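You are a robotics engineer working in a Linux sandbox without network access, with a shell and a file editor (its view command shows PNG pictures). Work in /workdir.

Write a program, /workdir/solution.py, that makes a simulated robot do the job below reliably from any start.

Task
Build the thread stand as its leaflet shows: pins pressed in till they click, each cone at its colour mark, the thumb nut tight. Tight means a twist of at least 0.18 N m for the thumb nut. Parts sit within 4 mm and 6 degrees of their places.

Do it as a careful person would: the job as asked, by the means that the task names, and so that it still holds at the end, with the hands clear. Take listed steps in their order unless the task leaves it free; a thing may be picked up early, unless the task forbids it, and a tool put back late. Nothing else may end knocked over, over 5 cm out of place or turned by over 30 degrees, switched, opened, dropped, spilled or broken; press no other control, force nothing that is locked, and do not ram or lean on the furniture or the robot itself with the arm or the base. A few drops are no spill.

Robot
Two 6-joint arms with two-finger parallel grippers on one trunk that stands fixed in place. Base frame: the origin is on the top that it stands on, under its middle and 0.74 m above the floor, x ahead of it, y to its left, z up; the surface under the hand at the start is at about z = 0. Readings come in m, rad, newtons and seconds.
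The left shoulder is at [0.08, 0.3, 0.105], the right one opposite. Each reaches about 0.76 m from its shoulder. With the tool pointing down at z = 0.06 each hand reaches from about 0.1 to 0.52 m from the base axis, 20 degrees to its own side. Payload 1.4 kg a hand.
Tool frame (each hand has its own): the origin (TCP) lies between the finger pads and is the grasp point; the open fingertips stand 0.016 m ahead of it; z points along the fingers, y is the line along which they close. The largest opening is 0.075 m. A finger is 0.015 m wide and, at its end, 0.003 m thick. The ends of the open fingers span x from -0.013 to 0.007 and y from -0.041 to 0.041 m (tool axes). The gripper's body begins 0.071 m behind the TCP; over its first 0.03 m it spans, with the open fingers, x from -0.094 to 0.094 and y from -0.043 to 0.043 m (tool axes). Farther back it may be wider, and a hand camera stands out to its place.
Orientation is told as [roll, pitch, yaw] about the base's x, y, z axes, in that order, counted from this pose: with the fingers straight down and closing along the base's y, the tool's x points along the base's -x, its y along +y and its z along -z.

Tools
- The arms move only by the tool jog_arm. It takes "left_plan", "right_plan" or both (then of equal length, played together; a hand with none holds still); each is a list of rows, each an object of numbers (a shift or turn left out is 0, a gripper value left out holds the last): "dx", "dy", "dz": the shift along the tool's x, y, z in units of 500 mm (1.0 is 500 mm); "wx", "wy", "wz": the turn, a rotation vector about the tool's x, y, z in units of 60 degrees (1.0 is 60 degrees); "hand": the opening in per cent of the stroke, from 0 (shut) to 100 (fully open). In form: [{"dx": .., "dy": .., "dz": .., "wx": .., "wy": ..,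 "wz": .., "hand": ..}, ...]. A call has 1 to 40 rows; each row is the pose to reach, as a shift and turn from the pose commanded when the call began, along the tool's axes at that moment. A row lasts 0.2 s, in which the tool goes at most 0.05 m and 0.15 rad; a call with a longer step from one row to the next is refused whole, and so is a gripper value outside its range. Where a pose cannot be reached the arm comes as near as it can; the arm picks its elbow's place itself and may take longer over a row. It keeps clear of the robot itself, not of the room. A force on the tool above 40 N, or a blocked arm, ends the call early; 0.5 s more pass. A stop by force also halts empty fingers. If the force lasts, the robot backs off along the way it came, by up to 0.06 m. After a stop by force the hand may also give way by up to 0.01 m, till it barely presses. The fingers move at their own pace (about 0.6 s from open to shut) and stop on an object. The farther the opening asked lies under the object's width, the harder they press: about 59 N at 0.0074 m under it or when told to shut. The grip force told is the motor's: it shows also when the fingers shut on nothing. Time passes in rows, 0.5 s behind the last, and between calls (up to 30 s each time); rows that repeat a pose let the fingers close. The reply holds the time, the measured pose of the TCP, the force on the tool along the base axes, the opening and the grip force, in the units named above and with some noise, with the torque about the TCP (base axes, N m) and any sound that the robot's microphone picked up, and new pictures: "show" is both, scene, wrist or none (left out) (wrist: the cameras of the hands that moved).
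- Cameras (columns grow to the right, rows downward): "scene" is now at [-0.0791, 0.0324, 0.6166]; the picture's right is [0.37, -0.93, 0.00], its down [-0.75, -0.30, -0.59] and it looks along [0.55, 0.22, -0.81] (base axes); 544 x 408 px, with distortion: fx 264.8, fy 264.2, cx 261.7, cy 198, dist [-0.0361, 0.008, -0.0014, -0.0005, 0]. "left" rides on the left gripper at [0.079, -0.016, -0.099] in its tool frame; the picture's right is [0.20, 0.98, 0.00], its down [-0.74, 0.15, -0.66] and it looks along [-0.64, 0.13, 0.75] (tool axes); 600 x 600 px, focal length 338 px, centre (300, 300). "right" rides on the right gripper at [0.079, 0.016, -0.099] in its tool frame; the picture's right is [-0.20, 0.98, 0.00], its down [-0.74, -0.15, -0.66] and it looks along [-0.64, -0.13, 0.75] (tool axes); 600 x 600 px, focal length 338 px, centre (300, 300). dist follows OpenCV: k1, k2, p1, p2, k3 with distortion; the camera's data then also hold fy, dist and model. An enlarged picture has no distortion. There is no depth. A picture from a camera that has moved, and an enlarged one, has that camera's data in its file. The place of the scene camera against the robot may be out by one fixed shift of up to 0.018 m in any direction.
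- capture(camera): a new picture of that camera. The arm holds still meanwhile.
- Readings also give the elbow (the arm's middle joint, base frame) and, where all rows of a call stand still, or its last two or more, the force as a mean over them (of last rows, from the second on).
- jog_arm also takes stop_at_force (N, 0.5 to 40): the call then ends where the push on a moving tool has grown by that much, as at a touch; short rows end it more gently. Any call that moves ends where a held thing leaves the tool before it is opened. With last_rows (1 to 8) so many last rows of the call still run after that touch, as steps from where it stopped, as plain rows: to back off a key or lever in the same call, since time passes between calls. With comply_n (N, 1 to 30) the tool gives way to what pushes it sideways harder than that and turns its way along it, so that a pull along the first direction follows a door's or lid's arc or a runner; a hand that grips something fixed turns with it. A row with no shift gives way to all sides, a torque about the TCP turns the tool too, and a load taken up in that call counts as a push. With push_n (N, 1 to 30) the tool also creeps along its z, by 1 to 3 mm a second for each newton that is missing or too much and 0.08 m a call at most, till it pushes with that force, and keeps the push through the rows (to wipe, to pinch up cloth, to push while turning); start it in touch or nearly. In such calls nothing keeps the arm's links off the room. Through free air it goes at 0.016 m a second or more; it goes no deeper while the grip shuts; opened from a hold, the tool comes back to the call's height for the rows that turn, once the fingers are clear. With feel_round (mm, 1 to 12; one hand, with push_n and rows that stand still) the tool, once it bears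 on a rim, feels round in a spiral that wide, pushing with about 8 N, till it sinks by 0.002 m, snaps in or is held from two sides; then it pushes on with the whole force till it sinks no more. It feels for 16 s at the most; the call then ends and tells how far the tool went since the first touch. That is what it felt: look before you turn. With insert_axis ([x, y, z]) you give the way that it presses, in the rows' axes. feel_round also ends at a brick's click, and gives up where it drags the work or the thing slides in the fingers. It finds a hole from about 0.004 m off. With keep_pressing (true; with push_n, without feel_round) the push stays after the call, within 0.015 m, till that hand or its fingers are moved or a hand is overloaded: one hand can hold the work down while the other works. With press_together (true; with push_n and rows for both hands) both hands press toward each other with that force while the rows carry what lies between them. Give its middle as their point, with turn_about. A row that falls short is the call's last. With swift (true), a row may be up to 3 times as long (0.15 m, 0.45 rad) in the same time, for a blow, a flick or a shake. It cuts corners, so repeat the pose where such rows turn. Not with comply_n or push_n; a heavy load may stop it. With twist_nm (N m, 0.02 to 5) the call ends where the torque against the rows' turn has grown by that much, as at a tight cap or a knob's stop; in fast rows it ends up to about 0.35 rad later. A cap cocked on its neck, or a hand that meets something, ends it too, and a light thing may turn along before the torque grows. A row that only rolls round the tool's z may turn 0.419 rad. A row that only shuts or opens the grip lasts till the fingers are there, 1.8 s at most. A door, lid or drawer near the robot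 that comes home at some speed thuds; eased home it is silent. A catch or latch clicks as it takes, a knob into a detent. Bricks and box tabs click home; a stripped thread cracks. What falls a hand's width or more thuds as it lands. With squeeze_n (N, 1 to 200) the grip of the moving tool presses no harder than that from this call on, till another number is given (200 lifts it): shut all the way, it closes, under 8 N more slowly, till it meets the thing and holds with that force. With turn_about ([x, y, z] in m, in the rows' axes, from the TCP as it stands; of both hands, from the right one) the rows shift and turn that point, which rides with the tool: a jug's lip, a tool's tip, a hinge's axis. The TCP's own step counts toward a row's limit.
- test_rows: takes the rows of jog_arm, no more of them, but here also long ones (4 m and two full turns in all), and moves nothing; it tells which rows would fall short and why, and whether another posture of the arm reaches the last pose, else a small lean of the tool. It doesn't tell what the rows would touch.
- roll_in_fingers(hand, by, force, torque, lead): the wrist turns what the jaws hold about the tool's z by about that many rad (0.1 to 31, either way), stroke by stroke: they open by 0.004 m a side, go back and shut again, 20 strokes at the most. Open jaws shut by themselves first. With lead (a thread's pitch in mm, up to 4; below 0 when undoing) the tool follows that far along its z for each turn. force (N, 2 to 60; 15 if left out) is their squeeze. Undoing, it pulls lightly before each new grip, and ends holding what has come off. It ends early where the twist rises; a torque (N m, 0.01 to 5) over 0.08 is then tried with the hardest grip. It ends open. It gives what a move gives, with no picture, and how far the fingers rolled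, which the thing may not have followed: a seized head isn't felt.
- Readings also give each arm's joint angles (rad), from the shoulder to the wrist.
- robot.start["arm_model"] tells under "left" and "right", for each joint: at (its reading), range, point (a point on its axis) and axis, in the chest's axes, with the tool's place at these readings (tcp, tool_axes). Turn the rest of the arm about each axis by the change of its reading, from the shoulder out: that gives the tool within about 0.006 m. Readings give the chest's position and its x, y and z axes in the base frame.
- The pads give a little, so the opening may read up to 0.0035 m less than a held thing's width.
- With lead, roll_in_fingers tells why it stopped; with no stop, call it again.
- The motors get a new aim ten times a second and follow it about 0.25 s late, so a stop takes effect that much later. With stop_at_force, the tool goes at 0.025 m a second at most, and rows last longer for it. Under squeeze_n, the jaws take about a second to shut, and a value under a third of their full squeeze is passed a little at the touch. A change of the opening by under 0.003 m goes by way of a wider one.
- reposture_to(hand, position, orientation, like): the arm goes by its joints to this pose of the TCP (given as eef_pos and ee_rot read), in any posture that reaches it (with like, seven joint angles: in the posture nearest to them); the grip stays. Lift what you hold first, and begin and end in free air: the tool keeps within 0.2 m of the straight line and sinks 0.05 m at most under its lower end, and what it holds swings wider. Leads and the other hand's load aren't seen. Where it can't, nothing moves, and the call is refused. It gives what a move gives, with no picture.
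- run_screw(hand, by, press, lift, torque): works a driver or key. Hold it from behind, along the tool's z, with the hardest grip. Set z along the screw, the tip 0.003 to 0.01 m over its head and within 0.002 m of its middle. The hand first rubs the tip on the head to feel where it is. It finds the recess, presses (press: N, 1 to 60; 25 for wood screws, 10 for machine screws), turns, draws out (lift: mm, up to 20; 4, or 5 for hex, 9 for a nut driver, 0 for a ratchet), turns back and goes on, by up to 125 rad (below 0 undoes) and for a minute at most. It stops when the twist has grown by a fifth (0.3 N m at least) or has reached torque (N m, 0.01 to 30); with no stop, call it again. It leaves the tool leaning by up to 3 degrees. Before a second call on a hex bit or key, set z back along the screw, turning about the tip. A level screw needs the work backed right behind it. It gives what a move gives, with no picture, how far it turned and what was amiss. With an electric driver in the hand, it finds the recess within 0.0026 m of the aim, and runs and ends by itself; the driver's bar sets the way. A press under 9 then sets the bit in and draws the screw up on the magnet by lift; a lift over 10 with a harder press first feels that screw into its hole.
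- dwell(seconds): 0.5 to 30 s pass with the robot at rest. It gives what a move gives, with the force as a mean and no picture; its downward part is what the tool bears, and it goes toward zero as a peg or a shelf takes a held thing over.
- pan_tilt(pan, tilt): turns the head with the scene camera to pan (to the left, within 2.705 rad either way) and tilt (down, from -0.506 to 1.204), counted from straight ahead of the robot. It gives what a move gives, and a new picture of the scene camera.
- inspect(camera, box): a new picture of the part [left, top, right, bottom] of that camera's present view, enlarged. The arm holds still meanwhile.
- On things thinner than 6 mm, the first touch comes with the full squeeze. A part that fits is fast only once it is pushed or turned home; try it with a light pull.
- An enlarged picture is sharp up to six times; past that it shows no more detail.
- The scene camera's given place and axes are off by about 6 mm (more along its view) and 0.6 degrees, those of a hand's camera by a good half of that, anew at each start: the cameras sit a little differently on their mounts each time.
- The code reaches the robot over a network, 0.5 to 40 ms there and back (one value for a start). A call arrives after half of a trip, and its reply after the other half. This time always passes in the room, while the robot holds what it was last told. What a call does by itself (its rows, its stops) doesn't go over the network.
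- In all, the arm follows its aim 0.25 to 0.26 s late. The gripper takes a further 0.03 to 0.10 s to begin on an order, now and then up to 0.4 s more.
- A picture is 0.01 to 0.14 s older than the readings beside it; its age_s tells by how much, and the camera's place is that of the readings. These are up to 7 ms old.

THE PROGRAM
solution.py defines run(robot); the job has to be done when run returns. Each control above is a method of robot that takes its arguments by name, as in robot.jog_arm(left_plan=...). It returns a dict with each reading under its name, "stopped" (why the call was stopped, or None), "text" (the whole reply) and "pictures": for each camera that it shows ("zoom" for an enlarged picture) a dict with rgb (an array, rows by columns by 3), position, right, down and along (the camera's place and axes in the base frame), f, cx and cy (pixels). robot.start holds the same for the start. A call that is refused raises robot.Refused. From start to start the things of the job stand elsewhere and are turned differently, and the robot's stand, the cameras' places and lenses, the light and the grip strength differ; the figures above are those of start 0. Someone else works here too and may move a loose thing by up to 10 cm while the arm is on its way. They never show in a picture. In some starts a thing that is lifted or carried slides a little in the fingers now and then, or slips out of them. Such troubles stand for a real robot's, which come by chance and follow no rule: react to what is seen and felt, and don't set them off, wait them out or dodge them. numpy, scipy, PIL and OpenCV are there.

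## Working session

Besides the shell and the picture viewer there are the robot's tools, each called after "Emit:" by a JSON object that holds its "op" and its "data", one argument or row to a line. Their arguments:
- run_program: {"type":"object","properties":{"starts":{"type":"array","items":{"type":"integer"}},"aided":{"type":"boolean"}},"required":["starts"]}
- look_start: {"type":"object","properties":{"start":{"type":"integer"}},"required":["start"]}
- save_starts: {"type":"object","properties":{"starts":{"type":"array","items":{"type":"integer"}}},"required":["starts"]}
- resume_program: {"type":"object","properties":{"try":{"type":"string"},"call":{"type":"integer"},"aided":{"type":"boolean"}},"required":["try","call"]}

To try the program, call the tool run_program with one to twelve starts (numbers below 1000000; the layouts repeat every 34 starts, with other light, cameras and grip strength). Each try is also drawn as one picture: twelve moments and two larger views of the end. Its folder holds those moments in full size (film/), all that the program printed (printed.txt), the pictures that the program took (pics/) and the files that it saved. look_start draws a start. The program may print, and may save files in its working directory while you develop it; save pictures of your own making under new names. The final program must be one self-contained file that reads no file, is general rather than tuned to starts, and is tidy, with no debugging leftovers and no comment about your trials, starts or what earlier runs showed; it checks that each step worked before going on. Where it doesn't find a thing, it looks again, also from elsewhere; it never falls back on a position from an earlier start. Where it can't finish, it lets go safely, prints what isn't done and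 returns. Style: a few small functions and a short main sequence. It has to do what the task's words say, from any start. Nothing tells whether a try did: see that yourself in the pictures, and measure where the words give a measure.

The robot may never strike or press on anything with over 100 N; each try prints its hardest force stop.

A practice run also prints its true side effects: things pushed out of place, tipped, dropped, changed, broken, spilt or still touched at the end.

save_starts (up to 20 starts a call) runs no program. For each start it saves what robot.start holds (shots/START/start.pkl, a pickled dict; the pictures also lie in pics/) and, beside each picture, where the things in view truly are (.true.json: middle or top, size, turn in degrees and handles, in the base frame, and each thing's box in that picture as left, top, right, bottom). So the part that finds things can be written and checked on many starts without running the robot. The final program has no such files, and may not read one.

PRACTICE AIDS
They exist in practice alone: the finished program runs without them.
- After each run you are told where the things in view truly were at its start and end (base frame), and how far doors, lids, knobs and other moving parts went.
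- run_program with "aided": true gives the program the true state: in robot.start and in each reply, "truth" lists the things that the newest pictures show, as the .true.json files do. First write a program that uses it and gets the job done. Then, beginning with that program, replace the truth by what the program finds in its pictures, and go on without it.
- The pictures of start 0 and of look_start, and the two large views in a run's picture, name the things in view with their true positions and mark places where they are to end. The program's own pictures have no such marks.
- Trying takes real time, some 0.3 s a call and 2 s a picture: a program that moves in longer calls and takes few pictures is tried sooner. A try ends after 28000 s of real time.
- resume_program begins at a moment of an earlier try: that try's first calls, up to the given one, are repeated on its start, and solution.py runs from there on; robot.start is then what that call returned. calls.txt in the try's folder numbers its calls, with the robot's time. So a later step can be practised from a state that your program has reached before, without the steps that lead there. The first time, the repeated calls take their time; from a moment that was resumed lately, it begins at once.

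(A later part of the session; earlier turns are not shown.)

Emit:
{"op": "run_program", "data": {
  "starts": [73,74,75,76,77,78,79,80,81,82,83,85]
}}

```text
start 73: the program ran to its end; ended at 1524 s after 910 calls; force stops 0; side effects: none; picture: runs/029_start73/film.png
truly, at the start (base frame, m): thread stand base middle [0.36, 0.255, 0.018], turned -90.0 degrees; cone dish middle [0.258, 0.685, 0.019], turned -104.0 degrees; cone holder middle [0.486, 0.117, 0.02], turned -82.0 degrees; yellow thread cone middle [0.451, 0.522, 0.067], turned -18.0 degrees; cone dish middle [0.086, 0.483, 0.007], turned -114.0 degrees; cone holder middle [0.196, -0.195, 0.02], turned 7.0 degrees; green thread cone middle [0.351, 0.648, 0.067], turned -104.0 degrees; cone dish middle [0.357, 0.463, 0.019], turned -2.0 degrees; cone holder middle [0.222, 0.154, 0.02], turned 113.0 degrees; red thread cone middle [0.463, 0.682, 0.067], turned 63.0 degrees; cone dish middle [0.176, 0.387, 0.007], turned -132.0 degrees; cone holder middle [0.449, -0.015, 0.036], turned -43.0 degrees; blue thread cone middle [0.473, 0.429, 0.055], turned -21.0 degrees; steel mast middle [0.48, -0.155, 0.117], turned -90.0 degrees; thread guide bar middle [0.37, 0.032, 0.028], turned 0.0 degrees; spool pin middle [0.405, -0.02, 0.052], turned 90.0 degrees
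truly, at the end (base frame, m): thread stand base middle [0.36, 0.255, 0.018], turned -90.0 degrees; cone dish middle [0.368, 0.126, 0.026], turned -178.0 degrees; yellow thread cone middle [0.367, 0.385, 0.078], turned -57.0 degrees; cone dish middle [0.368, 0.385, 0.026], turned 129.0 degrees; green thread cone middle [0.368, 0.308, 0.078], turned -156.0 degrees; cone dish middle [0.368, 0.204, 0.026], turned 103.0 degrees; red thread cone middle [0.369, 0.204, 0.078], turned -1.0 degrees; cone dish middle [0.368, 0.308, 0.026], turned 161.0 degrees; blue thread cone middle [0.369, 0.126, 0.078], turned -83.0 degrees; steel mast middle [0.368, 0.255, 0.12], turned -87.0 degrees; thread guide bar middle [0.368, 0.255, 0.216], turned -91.0 degrees; thumb nut middle [0.368, 0.255, 0.227], turned 61.0 degrees; folded yellow t-shirt middle [0.595, -0.07, 0.651], turned -89.0 degrees; folded blue t-shirt middle [0.605, -0.066, 0.63], turned -91.0 degrees; dress form foot middle [0.67, 0.255, 0.637], turned -90.0 degrees
The thread stand is built.

start 74: the program ran to its end; ended at 1692 s after 987 calls; force stops 0; side effects: none; picture: runs/029_start74/film.png
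truly, at the start (base frame, m): thread stand base middle [0.31, 0.055, 0.018], turned -90.0 degrees; cone dish middle [0.142, 0.48, 0.007], turned -13.0 degrees; cone holder middle [0.291, -0.215, 0.036], turned -91.0 degrees; yellow thread cone middle [0.42, 0.369, 0.067], turned -115.0 degrees; cone dish middle [0.249, 0.375, 0.019], turned -133.0 degrees; cone holder middle [0.116, -0.182, 0.02], turned -105.0 degrees; green thread cone middle [0.323, 0.6, 0.023], turned -10.0 degrees; cone dish middle [0.171, 0.2, 0.007], turned -162.0 degrees; cone holder middle [0.185, -0.111, 0.02], turned -162.0 degrees; red thread cone middle [0.436, 0.459, 0.067], turned 122.0 degrees; cone dish middle [0.138, 0.065, 0.007], turned -40.0 degrees; cone holder middle [0.307, -0.274, 0.036], turned 1.0 degrees; blue thread cone middle [0.408, 0.292, 0.067], turned 90.0 degrees; steel mast middle [0.43, -0.355, 0.117], turned -90.0 degrees; thread guide bar middle [0.32, -0.168, 0.028], turned 0.0 degrees; spool pin middle [0.355, -0.22, 0.052], turned 90.0 degrees
truly, at the end (base frame, m): thread stand base middle [0.31, 0.055, 0.018], turned -90.0 degrees; cone dish middle [0.317, 0.185, 0.026], turned -148.0 degrees; cone holder middle [0.317, 0.003, 0.043], turned -93.0 degrees; yellow thread cone middle [0.316, 0.186, 0.078], turned -149.0 degrees; cone dish middle [0.318, 0.003, 0.026], turned 108.0 degrees; cone holder middle [0.317, -0.075, 0.043], turned -167.0 degrees; green thread cone middle [0.318, 0.106, 0.078], turned -171.0 degrees; cone dish middle [0.318, 0.107, 0.026], turned 131.0 degrees; cone holder middle [0.317, 0.186, 0.043], turned -100.0 degrees; red thread cone middle [0.318, 0.003, 0.078], turned 33.0 degrees; cone dish middle [0.318, -0.075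, 0.026], turned -100.0 degrees; cone holder middle [0.317, 0.107, 0.043], turned 30.0 degrees; blue thread cone middle [0.318, -0.075, 0.078], turned 51.0 degrees; steel mast middle [0.318, 0.055, 0.12], turned -89.0 degrees; thread guide bar middle [0.318, 0.055, 0.216], turned 87.0 degrees; spool pin middle [0.318, 0.003, 0.055], turned 135.0 degrees
Trouble with the green cone: stopped in row 11 (left hand): the held thing left the tool.
The thread stand is built.

start 75: the program ran to its end; ended at 1583 s after 870 calls; force stops 0; side effects: none; picture: runs/029_start75/film.png
truly, at the start (base frame, m): thread stand base middle [0.27, -0.12, 0.018], turned 17.0 degrees; cone dish middle [0.261, 0.336, 0.007], turned 130.0 degrees; cone holder middle [0.353, -0.571, 0.036], turned 116.0 degrees; yellow thread cone middle [0.438, 0.178, 0.067], turned -87.0 degrees; cone dish middle [0.152, 0.148, 0.007], turned 13.0 degrees; cone holder middle [0.252, -0.456, 0.036], turned 126.0 degrees; green thread cone middle [0.322, 0.388, 0.022], turned -16.0 degrees; cone dish middle [0.133, 0.037, 0.007], turned -102.0 degrees; cone holder middle [0.197, -0.513, 0.02], turned -18.0 degrees; red thread cone middle [0.471, 0.276, 0.067], turned -65.0 degrees; cone dish middle [0.335, 0.056, 0.019], turned -109.0 degrees; cone holder middle [0.199, -0.622, 0.02], turned -71.0 degrees; blue thread cone middle [0.446, 0.079, 0.067], turned 112.0 degrees; steel mast middle [0.48, -0.555, 0.117], turned -90.0 degrees; thread guide bar middle [0.37, -0.368, 0.028], turned 0.0 degrees; spool pin middle [0.405, -0.42, 0.052], turned 90.0 degrees
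truly, at the end (base frame, m): thread stand base middle [0.27, -0.12, 0.018], turned 17.0 degrees; cone dish middle [0.218, -0.127, 0.026], turned -64.0 degrees; cone holder middle [0.392, -0.074, 0.043], turned -170.0 degrees; yellow thread cone middle [0.143, -0.15, 0.078], turned -177.0 degrees; cone dish middle [0.144, -0.15, 0.026], turned 79.0 degrees; cone holder middle [0.317, -0.097, 0.043], turned -171.0 degrees; green thread cone middle [0.218, -0.127, 0.078], turned -70.0 degrees; cone dish middle [0.317, -0.097, 0.026], turned -157.0 degrees; cone holder middle [0.143, -0.15, 0.043], turned -15.0 degrees; red thread cone middle [0.316, -0.097, 0.078], turned -147.0 degrees; cone dish middle [0.392, -0.074, 0.026], turned -138.0 degrees; cone holder middle [0.218, -0.127, 0.043], turned -34.0 degrees; blue thread cone middle [0.392, -0.074, 0.078], turned 93.0 degrees; steel mast middle [0.267, -0.112, 0.12], turned 17.0 degrees; thread guide bar middle [0.268, -0.112, 0.216], turned 20.0 degrees; spool pin middle [0.392, -0.074, 0.055], turned 147.0 degrees
Trouble with the pin: the pin doesn't click.
Trouble with the dish: the dish has shifted in the fingers.
Trouble with the dish: the dish is not where it was.
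Trouble with the nut: stopped in row 17 (left hand): the held thing left the tool.
Trouble with the nut: stopped in row 12 (left hand): the held thing left the tool.
Trouble with the nut: stopped in row 15 (left hand): the held thing left the tool.
Trouble with the nut: stopped in row 12 (left hand): the held thing left the tool.
Giving up, as the trouble with the nut lasts. Not done: tightening the nut, squaring the bar.

start 76: the program ran to its end; ended at 1744 s after 1016 calls; force stops 0; side effects: none; picture: runs/029_start76/film.png
truly, at the start (base frame, m): thread stand base middle [0.438, -0.263, 0.018], turned -86.0 degrees; cone dish middle [0.146, -0.022, 0.007], turned 81.0 degrees; cone holder middle [0.329, -0.611, 0.036], turned 48.0 degrees; yellow thread cone middle [0.429, 0.087, 0.067], turned -36.0 degrees; cone dish middle [0.187, 0.114, 0.007], turned 111.0 degrees; cone holder middle [0.187, -0.344, 0.02], turned 116.0 degrees; green thread cone middle [0.332, 0.198, 0.067], turned 4.0 degrees; cone dish middle [0.22, -0.275, 0.007], turned -3.0 degrees; cone holder middle [0.192, -0.684, 0.02], turned -69.0 degrees; red thread cone middle [0.485, 0.284, 0.034], turned 167.0 degrees; cone dish middle [0.174, 0.232, 0.007], turned -43.0 degrees; cone holder middle [0.398, -0.738, 0.02], turned -102.0 degrees; blue thread cone middle [0.463, -0.121, 0.04], turned -13.0 degrees; steel mast middle [0.48, -0.655, 0.117], turned -90.0 degrees; thread guide bar middle [0.37, -0.468, 0.028], turned 0.0 degrees; spool pin middle [0.405, -0.52, 0.052], turned 90.0 degrees
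truly, at the end (base frame, m): thread stand base middle [0.438, -0.263, 0.018], turned -86.0 degrees; cone dish middle [0.45, -0.314, 0.026], turned -36.0 degrees; cone holder middle [0.454, -0.391, 0.043], turned 89.0 degrees; yellow thread cone middle [0.437, -0.133, 0.078], turned -40.0 degrees; cone dish middle [0.455, -0.392, 0.026], turned 70.0 degrees; cone holder middle [0.443, -0.211, 0.043], turned -123.0 degrees; green thread cone middle [0.443, -0.212, 0.078], turned -12.0 degrees; cone dish middle [0.443, -0.211, 0.026], turned 6.0 degrees; cone holder middle [0.437, -0.133, 0.043], turned -1.0 degrees; red thread cone middle [0.451, -0.313, 0.078], turned -77.0 degrees; cone dish middle [0.438, -0.133, 0.026], turned -130.0 degrees; cone holder middle [0.45, -0.314, 0.043], turned -43.0 degrees; blue thread cone middle [0.455, -0.39, 0.078], turned 173.0 degrees; steel mast middle [0.447, -0.263, 0.12], turned -87.0 degrees; thread guide bar middle [0.446, -0.263, 0.216], turned 91.0 degrees; spool pin middle [0.437, -0.133, 0.055], turned 154.0 degrees
Trouble with the dish: the dish has shifted in the fingers.
Trouble with the dish: the dish has shifted in the fingers.
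Trouble with the dish: the dish has shifted in the fingers.
Trouble with the dish: the dish has shifted in the fingers.
The thread stand is built.

start 77: the program ran to its end; ended at 1985 s after 1212 calls; force stops 0; side effects: none; picture: runs/029_start77/film.png
truly, at the start (base frame, m): thread stand base middle [0.255, 0.032, 0.018], turned -4.0 degrees; cone dish middle [0.188, 0.164, 0.007], turned 11.0 degrees; cone holder middle [0.505, -0.314, 0.036], turned -43.0 degrees; yellow thread cone middle [0.422, 0.284, 0.067], turned -57.0 degrees; cone dish middle [0.235, 0.265, 0.017], turned -28.0 degrees; cone holder middle [0.245, -0.552, 0.02], turned 87.0 degrees; green thread cone middle [0.315, 0.443, 0.055], turned -52.0 degrees; cone dish middle [0.219, -0.099, 0.007], turned -39.0 degrees; cone holder middle [0.207, -0.181, 0.02], turned -101.0 degrees; red thread cone middle [0.556, 0.495, 0.023], turned 172.0 degrees; cone dish middle [0.368, 0.192, 0.019], turned 90.0 degrees; cone holder middle [0.166, -0.255, 0.02], turned 27.0 degrees; blue thread cone middle [0.458, 0.192, 0.067], turned 90.0 degrees; steel mast middle [0.48, -0.455, 0.117], turned -90.0 degrees; thread guide bar middle [0.37, -0.268, 0.028], turned 0.0 degrees; spool pin middle [0.405, -0.32, 0.052], turned 90.0 degrees
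truly, at the end (base frame, m): thread stand base middle [0.255, 0.032, 0.018], turned -4.0 degrees; cone dish middle [0.307, 0.037, 0.026], turned -23.0 degrees; yellow thread cone middle [0.125, 0.05, 0.078], turned -125.0 degrees; cone dish middle [0.126, 0.05, 0.026], turned -71.0 degrees; cone holder middle [0.307, 0.037, 0.043], turned -158.0 degrees; green thread cone middle [0.204, 0.044, 0.078], turned -154.0 degrees; cone dish middle [0.385, 0.032, 0.026], turned -29.0 degrees; cone holder middle [0.385, 0.032, 0.043], turned -54.0 degrees; red thread cone middle [0.308, 0.037, 0.078], turned 143.0 degrees; cone dish middle [0.204, 0.044, 0.026], turned 83.0 degrees; cone holder middle [0.126, 0.049, 0.043], turned 32.0 degrees; blue thread cone middle [0.385, 0.033, 0.078], turned 79.0 degrees; steel mast middle [0.256, 0.04, 0.12], turned -3.0 degrees; thread guide bar middle [0.256, 0.04, 0.216], turned -5.0 degrees; spool pin middle [0.385, 0.032, 0.055], turned 142.0 degrees; spool pin middle [0.307, 0.037, 0.055], turned 160.0 degrees
Trouble with the green cone: stopped in row 8 (left hand): the held thing left the tool.
Trouble with the mast: the fingers don't get round the mast.
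Trouble with the bar: stopped in row 8 (right hand): the held thing left the tool.
Trouble with the bar: the fingers don't get round the bar.
Trouble with the bar: the fingers don't get round the bar.
Trouble with the bar: the fingers don't get round the bar.
Trouble with the bar: the fingers don't get round the bar.
Trouble with the bar: the fingers don't get round the bar.
Trouble with the bar: the fingers don't get round the bar.
Trouble with the bar: the fingers don't get round the bar.
Trouble with the bar: the fingers don't get round the bar.
Trouble with the bar: the fingers don't get round the bar.
Trouble with the bar: the fingers don't get round the bar.
The thread stand is built.

start 78: the program ran to its end; ended at 1461 s after 846 calls; force stops 0; side effects: none; picture: runs/029_start78/film.png
truly, at the start (base frame, m): thread stand base middle [0.345, 0.117, 0.018], turned -88.0 degrees; cone dish middle [0.33, 0.659, 0.007], turned -93.0 degrees; cone holder middle [0.194, 0.119, 0.02], turned -41.0 degrees; yellow thread cone middle [0.48, 0.48, 0.067], turned 86.0 degrees; cone dish middle [0.319, 0.437, 0.019], turned -29.0 degrees; cone holder middle [0.472, -0.38, 0.02], turned 99.0 degrees; green thread cone middle [0.338, 0.532, 0.067], turned -169.0 degrees; cone dish middle [0.251, 0.528, 0.019], turned -79.0 degrees; cone holder middle [0.268, -0.193, 0.036], turned 125.0 degrees; red thread cone middle [0.422, 0.591, 0.055], turned 109.0 degrees; cone dish middle [0.147, 0.215, 0.007], turned -164.0 degrees; cone holder middle [0.234, 0.056, 0.02], turned 22.0 degrees; blue thread cone middle [0.467, 0.38, 0.067], turned 131.0 degrees; steel mast middle [0.48, -0.305, 0.117], turned -90.0 degrees; thread guide bar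 middle [0.37, -0.118, 0.028], turned 0.0 degrees; spool pin middle [0.405, -0.17, 0.052], turned 90.0 degrees
truly, at the end (base frame, m): thread stand base middle [0.345, 0.117, 0.018], turned -88.0 degrees; cone dish middle [0.356, -0.012, 0.026], turned -136.0 degrees; cone holder middle [0.351, 0.169, 0.043], turned -18.0 degrees; yellow thread cone middle [0.349, 0.248, 0.078], turned 44.0 degrees; cone dish middle [0.351, 0.17, 0.026], turned 168.0 degrees; cone holder middle [0.356, -0.013, 0.043], turned -168.0 degrees; green thread cone middle [0.35, 0.17, 0.078], turned 133.0 degrees; cone dish middle [0.355, 0.066, 0.026], turned -93.0 degrees; cone holder middle [0.354, 0.066, 0.043], turned 152.0 degrees; red thread cone middle [0.353, 0.067, 0.078], turned 16.0 degrees; cone dish middle [0.349, 0.248, 0.026], turned -96.0 degrees; cone holder middle [0.349, 0.247, 0.043], turned 54.0 degrees; blue thread cone middle [0.355, -0.013, 0.078], turned 86.0 degrees; steel mast middle [0.353, 0.117, 0.12], turned -87.0 degrees; thread guide bar middle [0.353, 0.117, 0.216], turned 89.0 degrees; spool pin middle [0.349, 0.247, 0.055], turned 137.0 degrees
The thread stand is built.

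start 79: the program ran to its end; ended at 728 s after 416 calls; force stops 0; side effects: none; picture: runs/029_start79/film.png
truly, at the start (base frame, m): thread stand base middle [0.252, 0.109, 0.018], turned 6.0 degrees; cone dish middle [0.12, 0.433, 0.007], turned 117.0 degrees; cone holder middle [0.297, -0.345, 0.02], turned -6.0 degrees; yellow thread cone middle [0.458, 0.48, 0.067], turned 90.0 degrees; cone dish middle [0.23, 0.254, 0.007], turned -120.0 degrees; cone holder middle [0.202, -0.14, 0.026], turned 49.0 degrees; green thread cone middle [0.289, 0.722, 0.022], turned 175.0 degrees; cone dish middle [0.451, 0.666, 0.007], turned 95.0 degrees; cone holder middle [0.454, -0.02, 0.02], turned -90.0 degrees; red thread cone middle [0.491, 0.549, 0.067], turned -166.0 degrees; cone dish middle [0.187, 0.644, 0.007], turned -78.0 degrees; cone holder middle [0.237, -0.243, 0.036], turned 145.0 degrees; blue thread cone middle [0.458, 0.392, 0.067], turned 90.0 degrees; steel mast middle [0.48, -0.255, 0.117], turned -90.0 degrees; thread guide bar middle [0.37, -0.068, 0.028], turned 0.0 degrees; spool pin middle [0.405, -0.12, 0.052], turned 90.0 degrees
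truly, at the end (base frame, m): thread stand base middle [0.252, 0.109, 0.018], turned 6.0 degrees; cone dish middle [0.122, 0.102, 0.026], turned 19.0 degrees; cone holder middle [0.303, 0.123, 0.043], turned 65.0 degrees; yellow thread cone middle [0.458, 0.48, 0.067], turned 90.0 degrees; cone dish middle [0.303, 0.123, 0.026], turned -71.0 degrees; cone holder middle [0.202, -0.138, 0.026], turned 51.0 degrees; green thread cone middle [0.289, 0.722, 0.022], turned 175.0 degrees; cone dish middle [0.199, 0.112, 0.026], turned 72.0 degrees; cone holder middle [0.38, 0.133, 0.043], turned -22.0 degrees; red thread cone middle [0.491, 0.549, 0.067], turned -166.0 degrees; cone dish middle [0.381, 0.132, 0.026], turned -170.0 degrees; cone holder middle [0.198, 0.111, 0.044], turned -133.0 degrees; blue thread cone middle [0.458, 0.392, 0.067], turned 90.0 degrees; steel mast middle [0.48, -0.255, 0.117], turned -90.0 degrees; thread guide bar middle [0.37, -0.068, 0.028], turned 0.0 degrees; spool pin middle [0.303, 0.123, 0.055], turned 126.0 degrees
ouble with the holder: found no way to bring the holder.
Trouble with the holder: found no way to bring the holder.
Trouble with the holder: found no way to bring the holder.
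Trouble with the holder: found no way to bring the holder.
Trouble with the holder: found no way to bring the holder.
Trouble with the holder: found no way to bring the holder.
Trouble with the holder: found no way to bring the holder.
Trouble with the holder: found no way to bring the holder.
Trouble with the holder: found no way to bring the holder.
Trouble with the holder: found no way to bring the holder.
Trouble with the holder: found no way to bring the holder.
Trouble with the holder: found no way to bring the holder.
Trouble with the holder: found no way to bring the holder.
Trouble with the holder: found no way to bring the holder.
Trouble with the holder: found no way to bring the holder.
Trouble with the holder: found no way to bring the holder.
Trouble with the holder: found no way to bring the holder.
Trouble with the holder: found no way to bring the holder.
Trouble with the holder: found no way to bring the holder.
Trouble with the holder: found no way to bring the holder.
Trouble with the holder: found no way to bring the holder.
Trouble with the holder: found no way to bring the holder.
Trouble with the holder: found no way to bring the holder.
Trouble with the holder: found no way to bring the holder.
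Trouble with the holder: found no way to bring the holder.
Trouble with the holder: found no way to bring the holder.
Trouble with the holder: found no way to bring the holder.
Trouble with the holder: found no way to bring the holder.
Trouble with the holder: found no way to bring the holder.
Trouble with the holder: found no way to bring the holder.
Trouble with the holder: found no way to bring the holder.
Trouble with the holder: found no way to bring the holder.
Trouble with the holder: found no way to bring the holder.
Trouble with the holder: found no way to bring the holder.
Trouble with the holder: found no way to bring the holder.
Trouble with the holder: found no way to bring the holder.
Trouble with the holder: found no way to bring the holder.
Trouble with the holder: found no way to bring the holder.
Giving up, as the holder could not be fitted. Not done: fitting the holder, fitting the yellow cone, fitting the green cone, fitting the red cone, fitting the blue cone, fitting the mast, fitting the bar, fitting the nut, tightening the nut, squaring the bar.

start 80: the program ran to its end; ended at 1568 s after 937 calls; force stops 0; side effects: none; picture: runs/029_start80/film.png
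truly, at the start (base frame, m): thread stand base middle [0.265, 0.083, 0.018], turned -1.0 degrees; cone dish middle [0.292, 0.283, 0.019], turned 6.0 degrees; cone holder middle [0.178, -0.344, 0.02], turned 22.0 degrees; yellow thread cone middle [0.468, 0.366, 0.067], turned -137.0 degrees; cone dish middle [0.143, 0.45, 0.007], turned -177.0 degrees; cone holder middle [0.478, -0.249, 0.036], turned -96.0 degrees; cone dish middle [0.167, 0.309, 0.007], turned 13.0 degrees; cone holder middle [0.408, -0.082, 0.02], turned 101.0 degrees; red thread cone middle [0.459, 0.495, 0.067], turned 54.0 degrees; cone dish middle [0.275, 0.371, 0.019], turned -178.0 degrees; cone holder middle [0.323, -0.347, 0.036], turned -53.0 degrees; blue thread cone middle [0.45, 0.185, 0.022], turned 8.0 degrees; steel mast middle [0.48, -0.355, 0.117], turned -90.0 degrees; thread guide bar middle [0.37, -0.168, 0.028], turned 0.0 degrees; spool pin middle [0.405, -0.22, 0.052], turned 90.0 degrees; spool pin middle [0.405, -0.27, 0.052], turned 90.0 degrees
truly, at the end (base frame, m): thread stand base middle [0.265, 0.083, 0.018], turned -1.0 degrees; cone dish middle [0.396, 0.088, 0.026], turned -40.0 degrees; cone holder middle [0.135, 0.093, 0.043], turned 66.0 degrees; yellow thread cone middle [0.135, 0.093, 0.078], turned 152.0 degrees; cone dish middle [0.213, 0.092, 0.026], turned 48.0 degrees; cone holder middle [0.213, 0.092, 0.043], turned -25.0 degrees; green thread cone middle [0.213, 0.093, 0.078], turned 84.0 degrees; cone dish middle [0.136, 0.093, 0.026], turned -141.0 degrees; red thread cone middle [0.317, 0.091, 0.078], turned -4.0 degrees; cone dish middle [0.317, 0.09, 0.026], turned 106.0 degrees; cone holder middle [0.317, 0.09, 0.043], turned 12.0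 degrees; blue thread cone middle [0.396, 0.088, 0.078], turned -152.0 degrees; steel mast middle [0.266, 0.09, 0.12], turned -1.0 degrees; thread guide bar middle [0.266, 0.091, 0.216], turned -2.0 degrees; spool pin middle [0.318, 0.09, 0.055], turned 149.0 degrees; spool pin middle [0.396, 0.089, 0.055], turned 149.0 degrees
Trouble with the holder: the holder is not where it was.
Trouble with the red cone: stopped in row 18 (left hand): the held thing left the tool.
Trouble with the mast: the fingers don't get round the mast.
Trouble with the mast: the fingers don't get round the mast.
Trouble with the mast: the fingers don't get round the mast.
The thread stand is built.

start 81: the program ran to its end; ended at 1670 s after 940 calls; force stops 0; side effects: none; picture: runs/029_start81/film.png
truly, at the start (base frame, m): thread stand base middle [0.262, -0.026, 0.018], turned 180.0 degrees; cone holder middle [0.257, -0.559, 0.02], turned -68.0 degrees; yellow thread cone middle [0.474, 0.344, 0.067], turned 39.0 degrees; cone dish middle [0.167, 0.209, 0.007], turned 177.0 degrees; cone holder middle [0.467, -0.569, 0.015], turned -175.0 degrees; green thread cone middle [0.303, 0.49, 0.022], turned 130.0 degrees; cone dish middle [0.278, 0.192, 0.019], turned 90.0 degrees; cone holder middle [0.335, -0.471, 0.036], turned -102.0 degrees; red thread cone middle [0.411, 0.451, 0.055], turned 26.0 degrees; cone dish middle [0.356, 0.216, 0.019], turned 108.0 degrees; cone holder middle [0.167, -0.417, 0.02], turned -85.0 degrees; blue thread cone middle [0.462, 0.161, 0.067], turned -124.0 degrees; steel mast middle [0.48, -0.455, 0.117], turned -90.0 degrees; thread guide bar middle [0.37, -0.268, 0.028], turned 0.0 degrees; spool pin middle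 [0.405, -0.32, 0.052], turned 90.0 degrees; spool pin middle [0.405, -0.37, 0.052], turned 90.0 degrees
truly, at the end (base frame, m): thread stand base middle [0.262, -0.026, 0.018], turned 180.0 degrees; cone dish middle [0.21, -0.034, 0.026], turned 94.0 degrees; cone holder middle [0.313, -0.034, 0.043], turned 3.0 degrees; yellow thread cone middle [0.391, -0.035, 0.078], turned 87.0 degrees; cone dish middle [0.132, -0.033, 0.026], turned 161.0 degrees; cone holder middle [0.131, -0.034, 0.043], turned -6.0 degrees; green thread cone middle [0.314, -0.033, 0.078], turned -107.0 degrees; cone dish middle [0.313, -0.034, 0.026], turned 45.0 degrees; cone holder middle [0.391, -0.034, 0.043], turned -54.0 degrees; red thread cone middle [0.21, -0.033, 0.078], turned -17.0 degrees; cone dish middle [0.392, -0.034, 0.026], turned 93.0 degrees; cone holder middle [0.209, -0.033, 0.043], turned 43.0 degrees; blue thread cone middle [0.131, -0.033, 0.078], turned -168.0 degrees; steel mast middle [0.262, -0.034, 0.12], turned -2.0 degrees; thread guide bar middle [0.262, -0.034, 0.216], turned 1.0 degrees; spool pin middle [0.313, -0.034, 0.055], turned 165.0 degrees
Trouble with the yellow cone: stopped in row 10 (left hand): the held thing left the tool.
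Trouble with the yellow cone: stopped in row 8 (left hand): the held thing left the tool.
Trouble with the green cone: stopped in row 19 (left hand): the held thing left the tool.
The thread stand is built.

start 82: the program ran to its end; ended at 1469 s after 840 calls; force stops 0; side effects: none; picture: runs/029_start82/film.png
truly, at the start (base frame, m): thread stand base middle [0.348, 0.058, 0.018], turned -91.0 degrees; cone dish middle [0.138, 0.519, 0.007], turned 62.0 degrees; cone holder middle [0.183, -0.22, 0.02], turned 166.0 degrees; yellow thread cone middle [0.482, 0.377, 0.067], turned 144.0 degrees; cone dish middle [0.21, 0.14, 0.007], turned 115.0 degrees; cone holder middle [0.366, -0.44, 0.02], turned 74.0 degrees; green thread cone middle [0.361, 0.497, 0.067], turned 3.0 degrees; cone dish middle [0.176, -0.006, 0.007], turned 61.0 degrees; cone holder middle [0.266, -0.465, 0.02], turned 116.0 degrees; red thread cone middle [0.467, 0.58, 0.031], turned -11.0 degrees; cone dish middle [0.276, 0.332, 0.019], turned -100.0 degrees; cone holder middle [0.186, -0.384, 0.02], turned -160.0 degrees; blue thread cone middle [0.51, 0.165, 0.022], turned -174.0 degrees; steel mast middle [0.48, -0.355, 0.117], turned -90.0 degrees; thread guide bar middle [0.37, -0.168, 0.028], turned 0.0 degrees; spool pin middle [0.405, -0.22, 0.052], turned 90.0 degrees
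truly, at the end (base frame, m): thread stand base middle [0.348, 0.058, 0.018], turned -91.0 degrees; cone dish middle [0.356, 0.11, 0.026], turned -75.0 degrees; yellow thread cone middle [0.356, 0.188, 0.078], turned 103.0 degrees; cone dish middle [0.354, -0.072, 0.026], turned 85.0 degrees; cone holder middle [0.354, 0.006, 0.043], turned 136.0 degrees; green thread cone middle [0.356, 0.109, 0.078], turned -44.0 degrees; cone dish middle [0.355, 0.006, 0.026], turned 77.0 degrees; red thread cone middle [0.355, 0.007, 0.078], turned -136.0 degrees; cone dish middle [0.357, 0.189, 0.026], turned -161.0 degrees; blue thread cone middle [0.353, -0.072, 0.078], turned 135.0 degrees; steel mast middle [0.356, 0.058, 0.12], turned -91.0 degrees; thread guide bar middle [0.356, 0.058, 0.216], turned 86.0 degrees; spool pin middle [0.355, 0.11, 0.055], turned 149.0 degrees; spool pin middle [0.356, 0.188, 0.055], turned 149.0 degrees; spool pin middle [0.354, 0.006, 0.055], turned 164.0 degrees; spool pin middle [0.353, -0.072, 0.055], turned 119.0 degrees
The thread stand is built.

start 83: the program ran to its end; ended at 994 s after 571 calls; force stops 0; side effects: ts mast is still touched; picture: runs/029_start83/film.png
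truly, at the start (base frame, m): thread stand base middle [0.393, 0.054, 0.018], turned -86.0 degrees; cone dish middle [0.187, 0.346, 0.007], turned 175.0 degrees; cone holder middle [0.454, -0.46, 0.015], turned -165.0 degrees; yellow thread cone middle [0.45, 0.394, 0.067], turned 133.0 degrees; cone dish middle [0.367, 0.307, 0.019], turned 19.0 degrees; cone holder middle [0.277, -0.23, 0.036], turned -88.0 degrees; green thread cone middle [0.368, 0.468, 0.067], turned 90.0 degrees; cone dish middle [0.116, 0.004, 0.007], turned 5.0 degrees; cone holder middle [0.2, -0.369, 0.02], turned 73.0 degrees; red thread cone middle [0.508, 0.549, 0.055], turned -115.0 degrees; cone dish middle [0.176, 0.471, 0.007], turned -156.0 degrees; cone holder middle [0.336, -0.382, 0.036], turned 17.0 degrees; blue thread cone middle [0.458, 0.292, 0.067], turned 90.0 degrees; steel mast middle [0.489, -0.359, 0.117], turned -90.0 degrees; thread guide bar middle [0.37, -0.168, 0.028], turned 0.0 degrees; spool pin middle [0.405, -0.22, 0.052], turned 90.0 degrees
truly, at the end (base frame, m): thread stand base middle [0.393, 0.054, 0.018], turned -86.0 degrees; cone dish middle [0.391, 0.185, 0.026], turned -150.0 degrees; cone holder middle [0.41, -0.075, 0.043], turned -144.0 degrees; yellow thread cone middle [0.391, 0.185, 0.078], turned 114.0 degrees; cone dish middle [0.404, 0.004, 0.026], turned -22.0 degrees; cone holder middle [0.39, 0.186, 0.043], turned -33.0 degrees; green thread cone middle [0.396, 0.108, 0.078], turned 47.0 degrees; cone dish middle [0.41, -0.074, 0.026], turned -51.0 degrees; cone holder middle [0.404, 0.003, 0.043], turned 63.0 degrees; red thread cone middle [0.403, 0.004, 0.078], turned -144.0 degrees; cone dish middle [0.396, 0.107, 0.026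], turned 74.0 degrees; cone holder middle [0.396, 0.107, 0.043], turned 86.0 degrees; blue thread cone middle [0.409, -0.075, 0.078], turned 44.0 degrees; steel mast middle [0.359, -0.221, 0.531], turned -126.0 degrees; thread guide bar middle [0.37, -0.12, 0.009], turned 3.0 degrees; spool pin middle [0.396, 0.107, 0.055], turned 124.0 degrees
ith the mast: found no way to bring the mast.
Trouble with the mast: found no way to bring the mast.
Trouble with the mast: found no way to bring the mast.
Trouble with the mast: found no way to bring the mast.
Trouble with the mast: found no way to bring the mast.
Trouble with the mast: found no way to bring the mast.
Trouble with the mast: found no way to bring the mast.
Trouble with the mast: found no way to bring the mast.
Trouble with the mast: found no way to bring the mast.
Trouble with the mast: found no way to bring the mast.
Trouble with the mast: found no way to bring the mast.
Trouble with the mast: found no way to bring the mast.
Trouble with the mast: found no way to bring the mast.
Trouble with the mast: found no way to bring the mast.
Trouble with the mast: found no way to bring the mast.
Trouble with the mast: found no way to bring the mast.
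Trouble with the mast: found no way to bring the mast.
Trouble with the mast: found no way to bring the mast.
Trouble with the mast: found no way to bring the mast.
Trouble with the mast: found no way to bring the mast.
Trouble with the mast: found no way to bring the mast.
Trouble with the mast: found no way to bring the mast.
Trouble with the mast: found no way to bring the mast.
Trouble with the mast: found no way to bring the mast.
Trouble with the mast: found no way to bring the mast.
Trouble with the mast: found no way to bring the mast.
Trouble with the mast: found no way to bring the mast.
Trouble with the mast: found no way to bring the mast.
Trouble with the mast: found no way to bring the mast.
Trouble with the mast: found no way to bring the mast.
Trouble with the mast: found no way to bring the mast.
Trouble with the mast: found no way to bring the mast.
Trouble with the mast: found no way to bring the mast.
Trouble with the mast: found no way to bring the mast.
Trouble with the mast: found no way to bring the mast.
Trouble with the mast: found no way to bring the mast.
Trouble with the mast: found no way to bring the mast.
Trouble with the mast: found no way to bring the mast.
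Trouble with the mast: found no way to bring the mast.
Trouble with the mast: found no way to bring the mast.
Trouble with the mast: found no way to bring the mast.
Trouble with the mast: found no way to bring the mast.
Trouble with the mast: found no way to bring the mast.
Giving up, as the mast could not be fitted. Not done: fitting the mast, fitting the bar, fitting the nut, tightening the nut, squaring the bar.

start 85: the program ran to its end; ended at 1498 s after 839 calls; force stops 0; side effects: none; picture: runs/029_start85/film.png
truly, at the start (base frame, m): thread stand base middle [0.285, 0.062, 0.018], turned 177.0 degrees; cone dish middle [0.182, 0.191, 0.007], turned -108.0 degrees; cone holder middle [0.316, -0.061, 0.02], turned -149.0 degrees; yellow thread cone middle [0.431, 0.38, 0.067], turned 167.0 degrees; cone dish middle [0.221, 0.385, 0.013], turned 70.0 degrees; cone holder middle [0.51, -0.317, 0.036], turned -179.0 degrees; cone dish middle [0.346, 0.19, 0.007], turned 29.0 degrees; cone holder middle [0.354, -0.313, 0.036], turned -173.0 degrees; red thread cone middle [0.494, 0.464, 0.067], turned 24.0 degrees; cone dish middle [0.319, 0.305, 0.019], turned 82.0 degrees; blue thread cone middle [0.457, 0.223, 0.055], turned 152.0 degrees; steel mast middle [0.48, -0.355, 0.117], turned -90.0 degrees; thread guide bar middle [0.37, -0.168, 0.028], turned 0.0 degrees; spool pin middle [0.405, -0.22, 0.052], turned 90.0 degrees; spool pin middle [0.405, -0.27, 0.052], turned 90.0 degrees; spool pin middle [0.405, -0.32, 0.052], turned 90.0 degrees
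truly, at the end (base frame, m): thread stand base middle [0.285, 0.062, 0.018], turned 177.0 degrees; cone dish middle [0.233, 0.057, 0.026], turned -142.0 degrees; cone holder middle [0.414, 0.047, 0.043], turned -150.0 degrees; yellow thread cone middle [0.415, 0.047, 0.078], turned 128.0 degrees; cone dish middle [0.154, 0.062, 0.026], turned -65.0 degrees; cone holder middle [0.154, 0.062, 0.043], turned 40.0 degrees; green thread cone middle [0.336, 0.051, 0.078], turned -106.0 degrees; cone dish middle [0.337, 0.051, 0.026], turned -4.0 degrees; cone holder middle [0.336, 0.051, 0.043], turned -101.0 degrees; red thread cone middle [0.233, 0.058, 0.078], turned -64.0 degrees; cone dish middle [0.415, 0.047, 0.026], turned 33.0 degrees; cone holder middle [0.233, 0.058, 0.043], turned 7.0 degrees; blue thread cone middle [0.154, 0.062, 0.078], turned 85.0 degrees; steel mast middle [0.285, 0.054, 0.12], turned -6.0 degrees; thread guide bar middle [0.285, 0.054, 0.216], turned -2.0 degrees; spool pin middle [0.336, 0.051, 0.055], turned 147.0 degrees
Trouble with the dish: the dish is not where it was.
Trouble with the holder: found no way to bring the holder.
Trouble with the holder: found no way to bring the holder.
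Trouble with the holder: no free way for the right arm.
Trouble with the holder: no free way for the right arm.
Trouble with the holder: no free way for the right arm.
Trouble with the holder: no free way for the right arm.
Trouble with the holder: no free way for the right arm.
The thread stand is built.
```

```bash
cd /workdir && for n in 75 79 83; do echo == $n; uniq -c runs/029_start$n/printed.txt | cut -c1-150; ls runs/029_start$n/pics | wc -l;  ls runs/029_start$n/pics | tail -4; done; ls runs/029_start75/film; cat mont.py
```

```text
== 75
      1 Trouble with the pin: the pin doesn't click.
      1 Trouble with the dish: the dish has shifted in the fingers.
      1 Trouble with the dish: the dish is not where it was.
      1 Trouble with the nut: stopped in row 17 (left hand): the held thing left the tool.
      1 Trouble with the nut: stopped in row 12 (left hand): the held thing left the tool.
      1 Trouble with the nut: stopped in row 15 (left hand): the held thing left the tool.
      1 Trouble with the nut: stopped in row 12 (left hand): the held thing left the tool.
      1 Giving up, as the trouble with the nut lasts. Not done: tightening the nut, squaring the bar.
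668
902_zoom.json
902_zoom.png
905_zoom.json
905_zoom.png
== 79
     54 Trouble with the holder: found no way to bring the holder.
      1 Giving up, as the holder could not be fitted. Not done: fitting the holder, fitting the yellow cone, fitting the green cone, fitting the red c
398
441_zoom.json
441_zoom.png
446_zoom.json
446_zoom.png
== 83
      1 Trouble with the mast: stopped in row 20 (right hand): the arm was blocked.
      1 Trouble with the mast: out of the right arm's reach.
     75 Trouble with the mast: found no way to bring the mast.
      1 Giving up, as the mast could not be fitted. Not done: fitting the mast, fitting the bar, fitting the nut, tightening the nut, squaring the bar
502
606_zoom.json
606_zoom.png
607_zoom.json
607_zoom.png
00_0s.png
01_86s.png
02_187s.png
03_303s.png
04_480s.png
05_570s.png
06_751s.png
07_904s.png
08_1085s.png
09_1194s.png
10_1402s.png
11_1583s.png
import sys
from PIL import Image
def mont(files,cols,out='m.png',scale=1.0):
    ims=[Image.open(f).convert('RGB') if isinstance(f,str) else Image.fromarray(f) for f in files]
    ims=[i.resize((int(i.width*scale),int(i.height*scale)),Image.LANCZOS) for i in ims]
    w=max(i.width for i in ims);h=max(i.height for i in ims)
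    W=Image.new('RGB',(w*cols,h*((len(ims)+cols-1)//cols)))
    for k,i in enumerate(ims): W.paste(i,(w*(k%cols),h*(k//cols)))
    W.save(out)
if __name__=='__main__':
    mont(sys.argv[3:],int(sys.argv[1]),'/workdir/m.png',float(sys.argv[2]))
```

View /workdir/runs/029_start83/film.png

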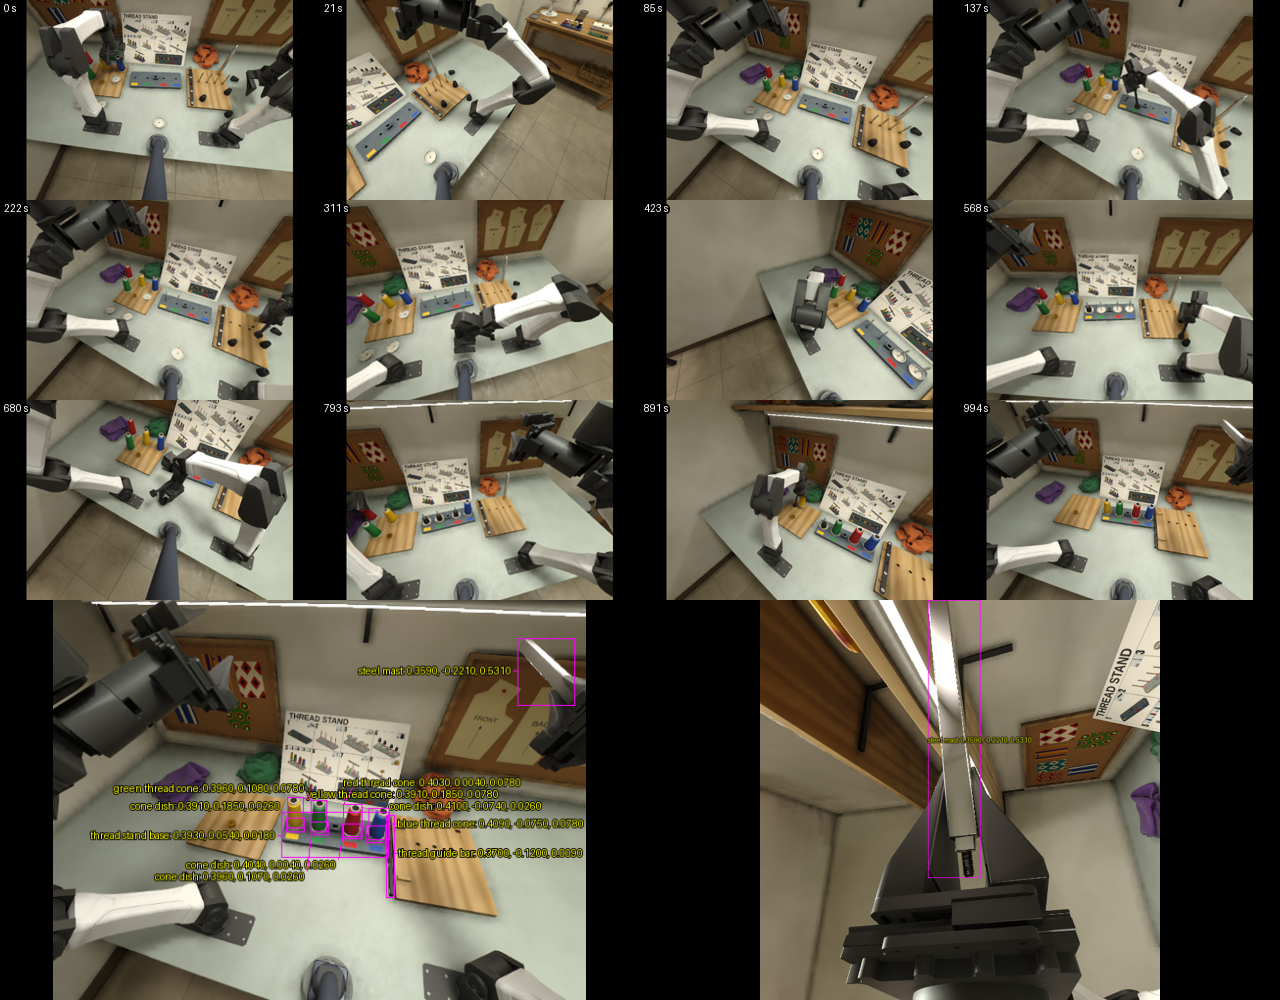

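```bash
cd /workdir && tail -32 runs/029_start83/calls.txt | tr '\n' ';' ; echo; ls runs/029_start83/pics/*.png | tail -12 | xargs -n1 basename | tr '\n' ' '; python3 mont.py 4 0.62 $(ls runs/029_start83/pics/*.png | tail -12); cat runs/029_start83/pics/607_zoom.json | head -c 600
```

```text
540 914.1 s inspect;541 919.2 s jog_arm;542 923.6 s jog_arm;543 924.6 s jog_arm;544 924.6 s inspect;545 926.7 s pan_tilt;546 926.8 s inspect;547 928.0 s jog_arm;548 928.0 s inspect;549 928.3 s inspect;550 929.9 s jog_arm;551 932.9 s jog_arm;552 932.9 s inspect;553 933.2 s inspect;554 935.6 s jog_arm;555 936.6 s jog_arm;556 938.7 s jog_arm;557 938.7 s inspect;558 939.0 s inspect;559 944.5 s jog_arm;560 945.2 s reposture_to;561 948.5 s jog_arm;562 950.1 s pan_tilt;563 950.1 s inspect;564 950.2 s inspect;565 950.4 s inspect;566 954.4 s jog_arm;567 954.5 s inspect;568 954.7 s inspect;569 954.8 s inspect;570 990.6 s jog_arm;571 994.2 s jog_arm;
587_zoom.png 590_zoom.png 591_zoom.png 595_zoom.png 596_zoom.png 600_scene.png 601_zoom.png 602_zoom.png 603_zoom.png 605_zoom.png 606_zoom.png 607_zoom.png {"position": [0.2182, 0.2809, 0.1498], "right": [0.5541, 0.826, -0.1037], "down": [0.1889, -0.0035, 0.982], "along": [0.8107, -0.5637, -0.158], "f": 1138.2, "cx": 623.6, "cy": 691.0, "age_s": 0.124}
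```

View /workdir/m.png

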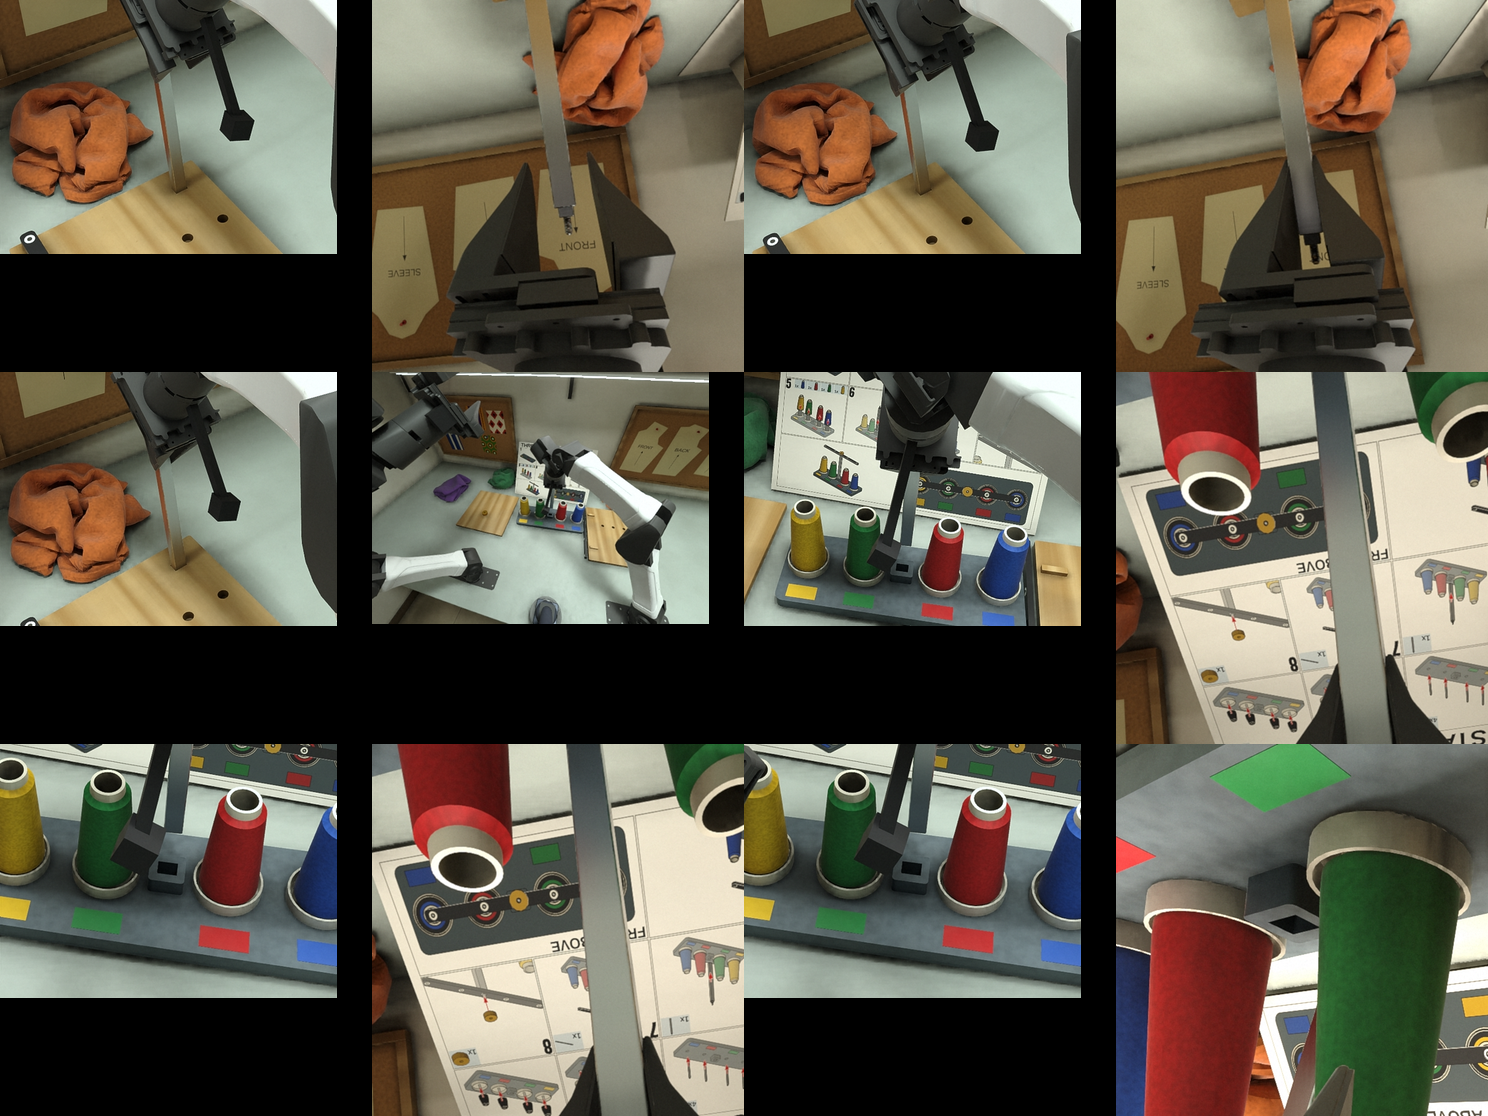

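```bash
cd /workdir && tail -135 runs/029_start75/calls.txt | awk '{printf "%s:%s%s ", $1,$2,substr($4,1,1)}' ; echo; ls runs/029_start75/pics/*.png | tail -12 | xargs -n1 basename | tr '\n' ' '; python3 mont.py 4 0.62 $(ls runs/029_start75/pics/*.png | tail -12)
```

```text
736:1244.3j 737:1245.3j 738:1249.5j 739:1251.0j 740:1255.6j 741:1256.5j 742:1260.7j 743:1262.0j 744:1266.2j 745:1267.2j 746:1271.3j 747:1272.8j 748:1277.4j 749:1278.3j 750:1282.6j 751:1284.0j 752:1288.1j 753:1289.0j 754:1293.2j 755:1294.5j 756:1298.8j 757:1299.8j 758:1303.9j 759:1305.2j 760:1309.4j 761:1310.3j 762:1314.5j 763:1315.8j 764:1319.9j 765:1320.9j 766:1325.0j 767:1326.5j 768:1330.7j 769:1331.6j 770:1335.7j 771:1337.3j 772:1341.6j 773:1342.5j 774:1346.7j 775:1348.0j 776:1352.2j 777:1353.1j 778:1357.2j 779:1358.6j 780:1362.7j 781:1364.0j 782:1368.3j 783:1369.8j 784:1373.9j 785:1374.9j 786:1379.0j 787:1380.5j 788:1385.1j 789:1386.0j 790:1390.1j 791:1391.5j 792:1395.6j 793:1396.5j 794:1400.7j 795:1402.2j 796:1406.4j 797:1407.3j 798:1411.4j 799:1413.0j 800:1417.1j 801:1418.0j 802:1422.2j 803:1423.7j 804:1428.2j 805:1429.2j 806:1433.3j 807:1434.9j 808:1439.0j 809:1439.9j 810:1444.1j 811:1445.4j 812:1453.2j 813:1453.9r 814:1454.6r 815:1455.6j 816:1457.7j 817:1462.0j 818:1462.9j 819:1462.9i 820:1464.9j 821:1468.4j 822:1468.4i 823:1471.3j 824:1475.4j 825:1479.6j 826:1481.1j 827:1487.7j 828:1488.6j 829:1492.7j 830:1494.1j 831:1500.6j 832:1501.5j 833:1505.7j 834:1507.4j 835:1511.9j 836:1512.6r 837:1513.3r 838:1514.3j 839:1516.4j 840:1519.4j 841:1520.3j 842:1520.4i 843:1521.8j 844:1524.9j 845:1525.0i 846:1528.2j 847:1532.5j 848:1536.6j 849:1538.4j 850:1543.0j 851:1543.7r 852:1544.5r 853:1545.4j 854:1547.5j 855:1551.0j 856:1552.0j 857:1552.0i 858:1553.6j 859:1557.0j 860:1557.0i 861:1560.2j 862:1564.3j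 863:1568.5j 864:1570.0j 865:1574.4j 866:1575.1r 867:1575.9r 868:1577.2j 869:1579.3j 870:1582.9j 
751_zoom.png 755_zoom.png 756_zoom.png 761_zoom.png 765_zoom.png 768_zoom.png 863_zoom.png 866_zoom.png 887_zoom.png 890_zoom.png 902_zoom.png 905_zoom.png 
```

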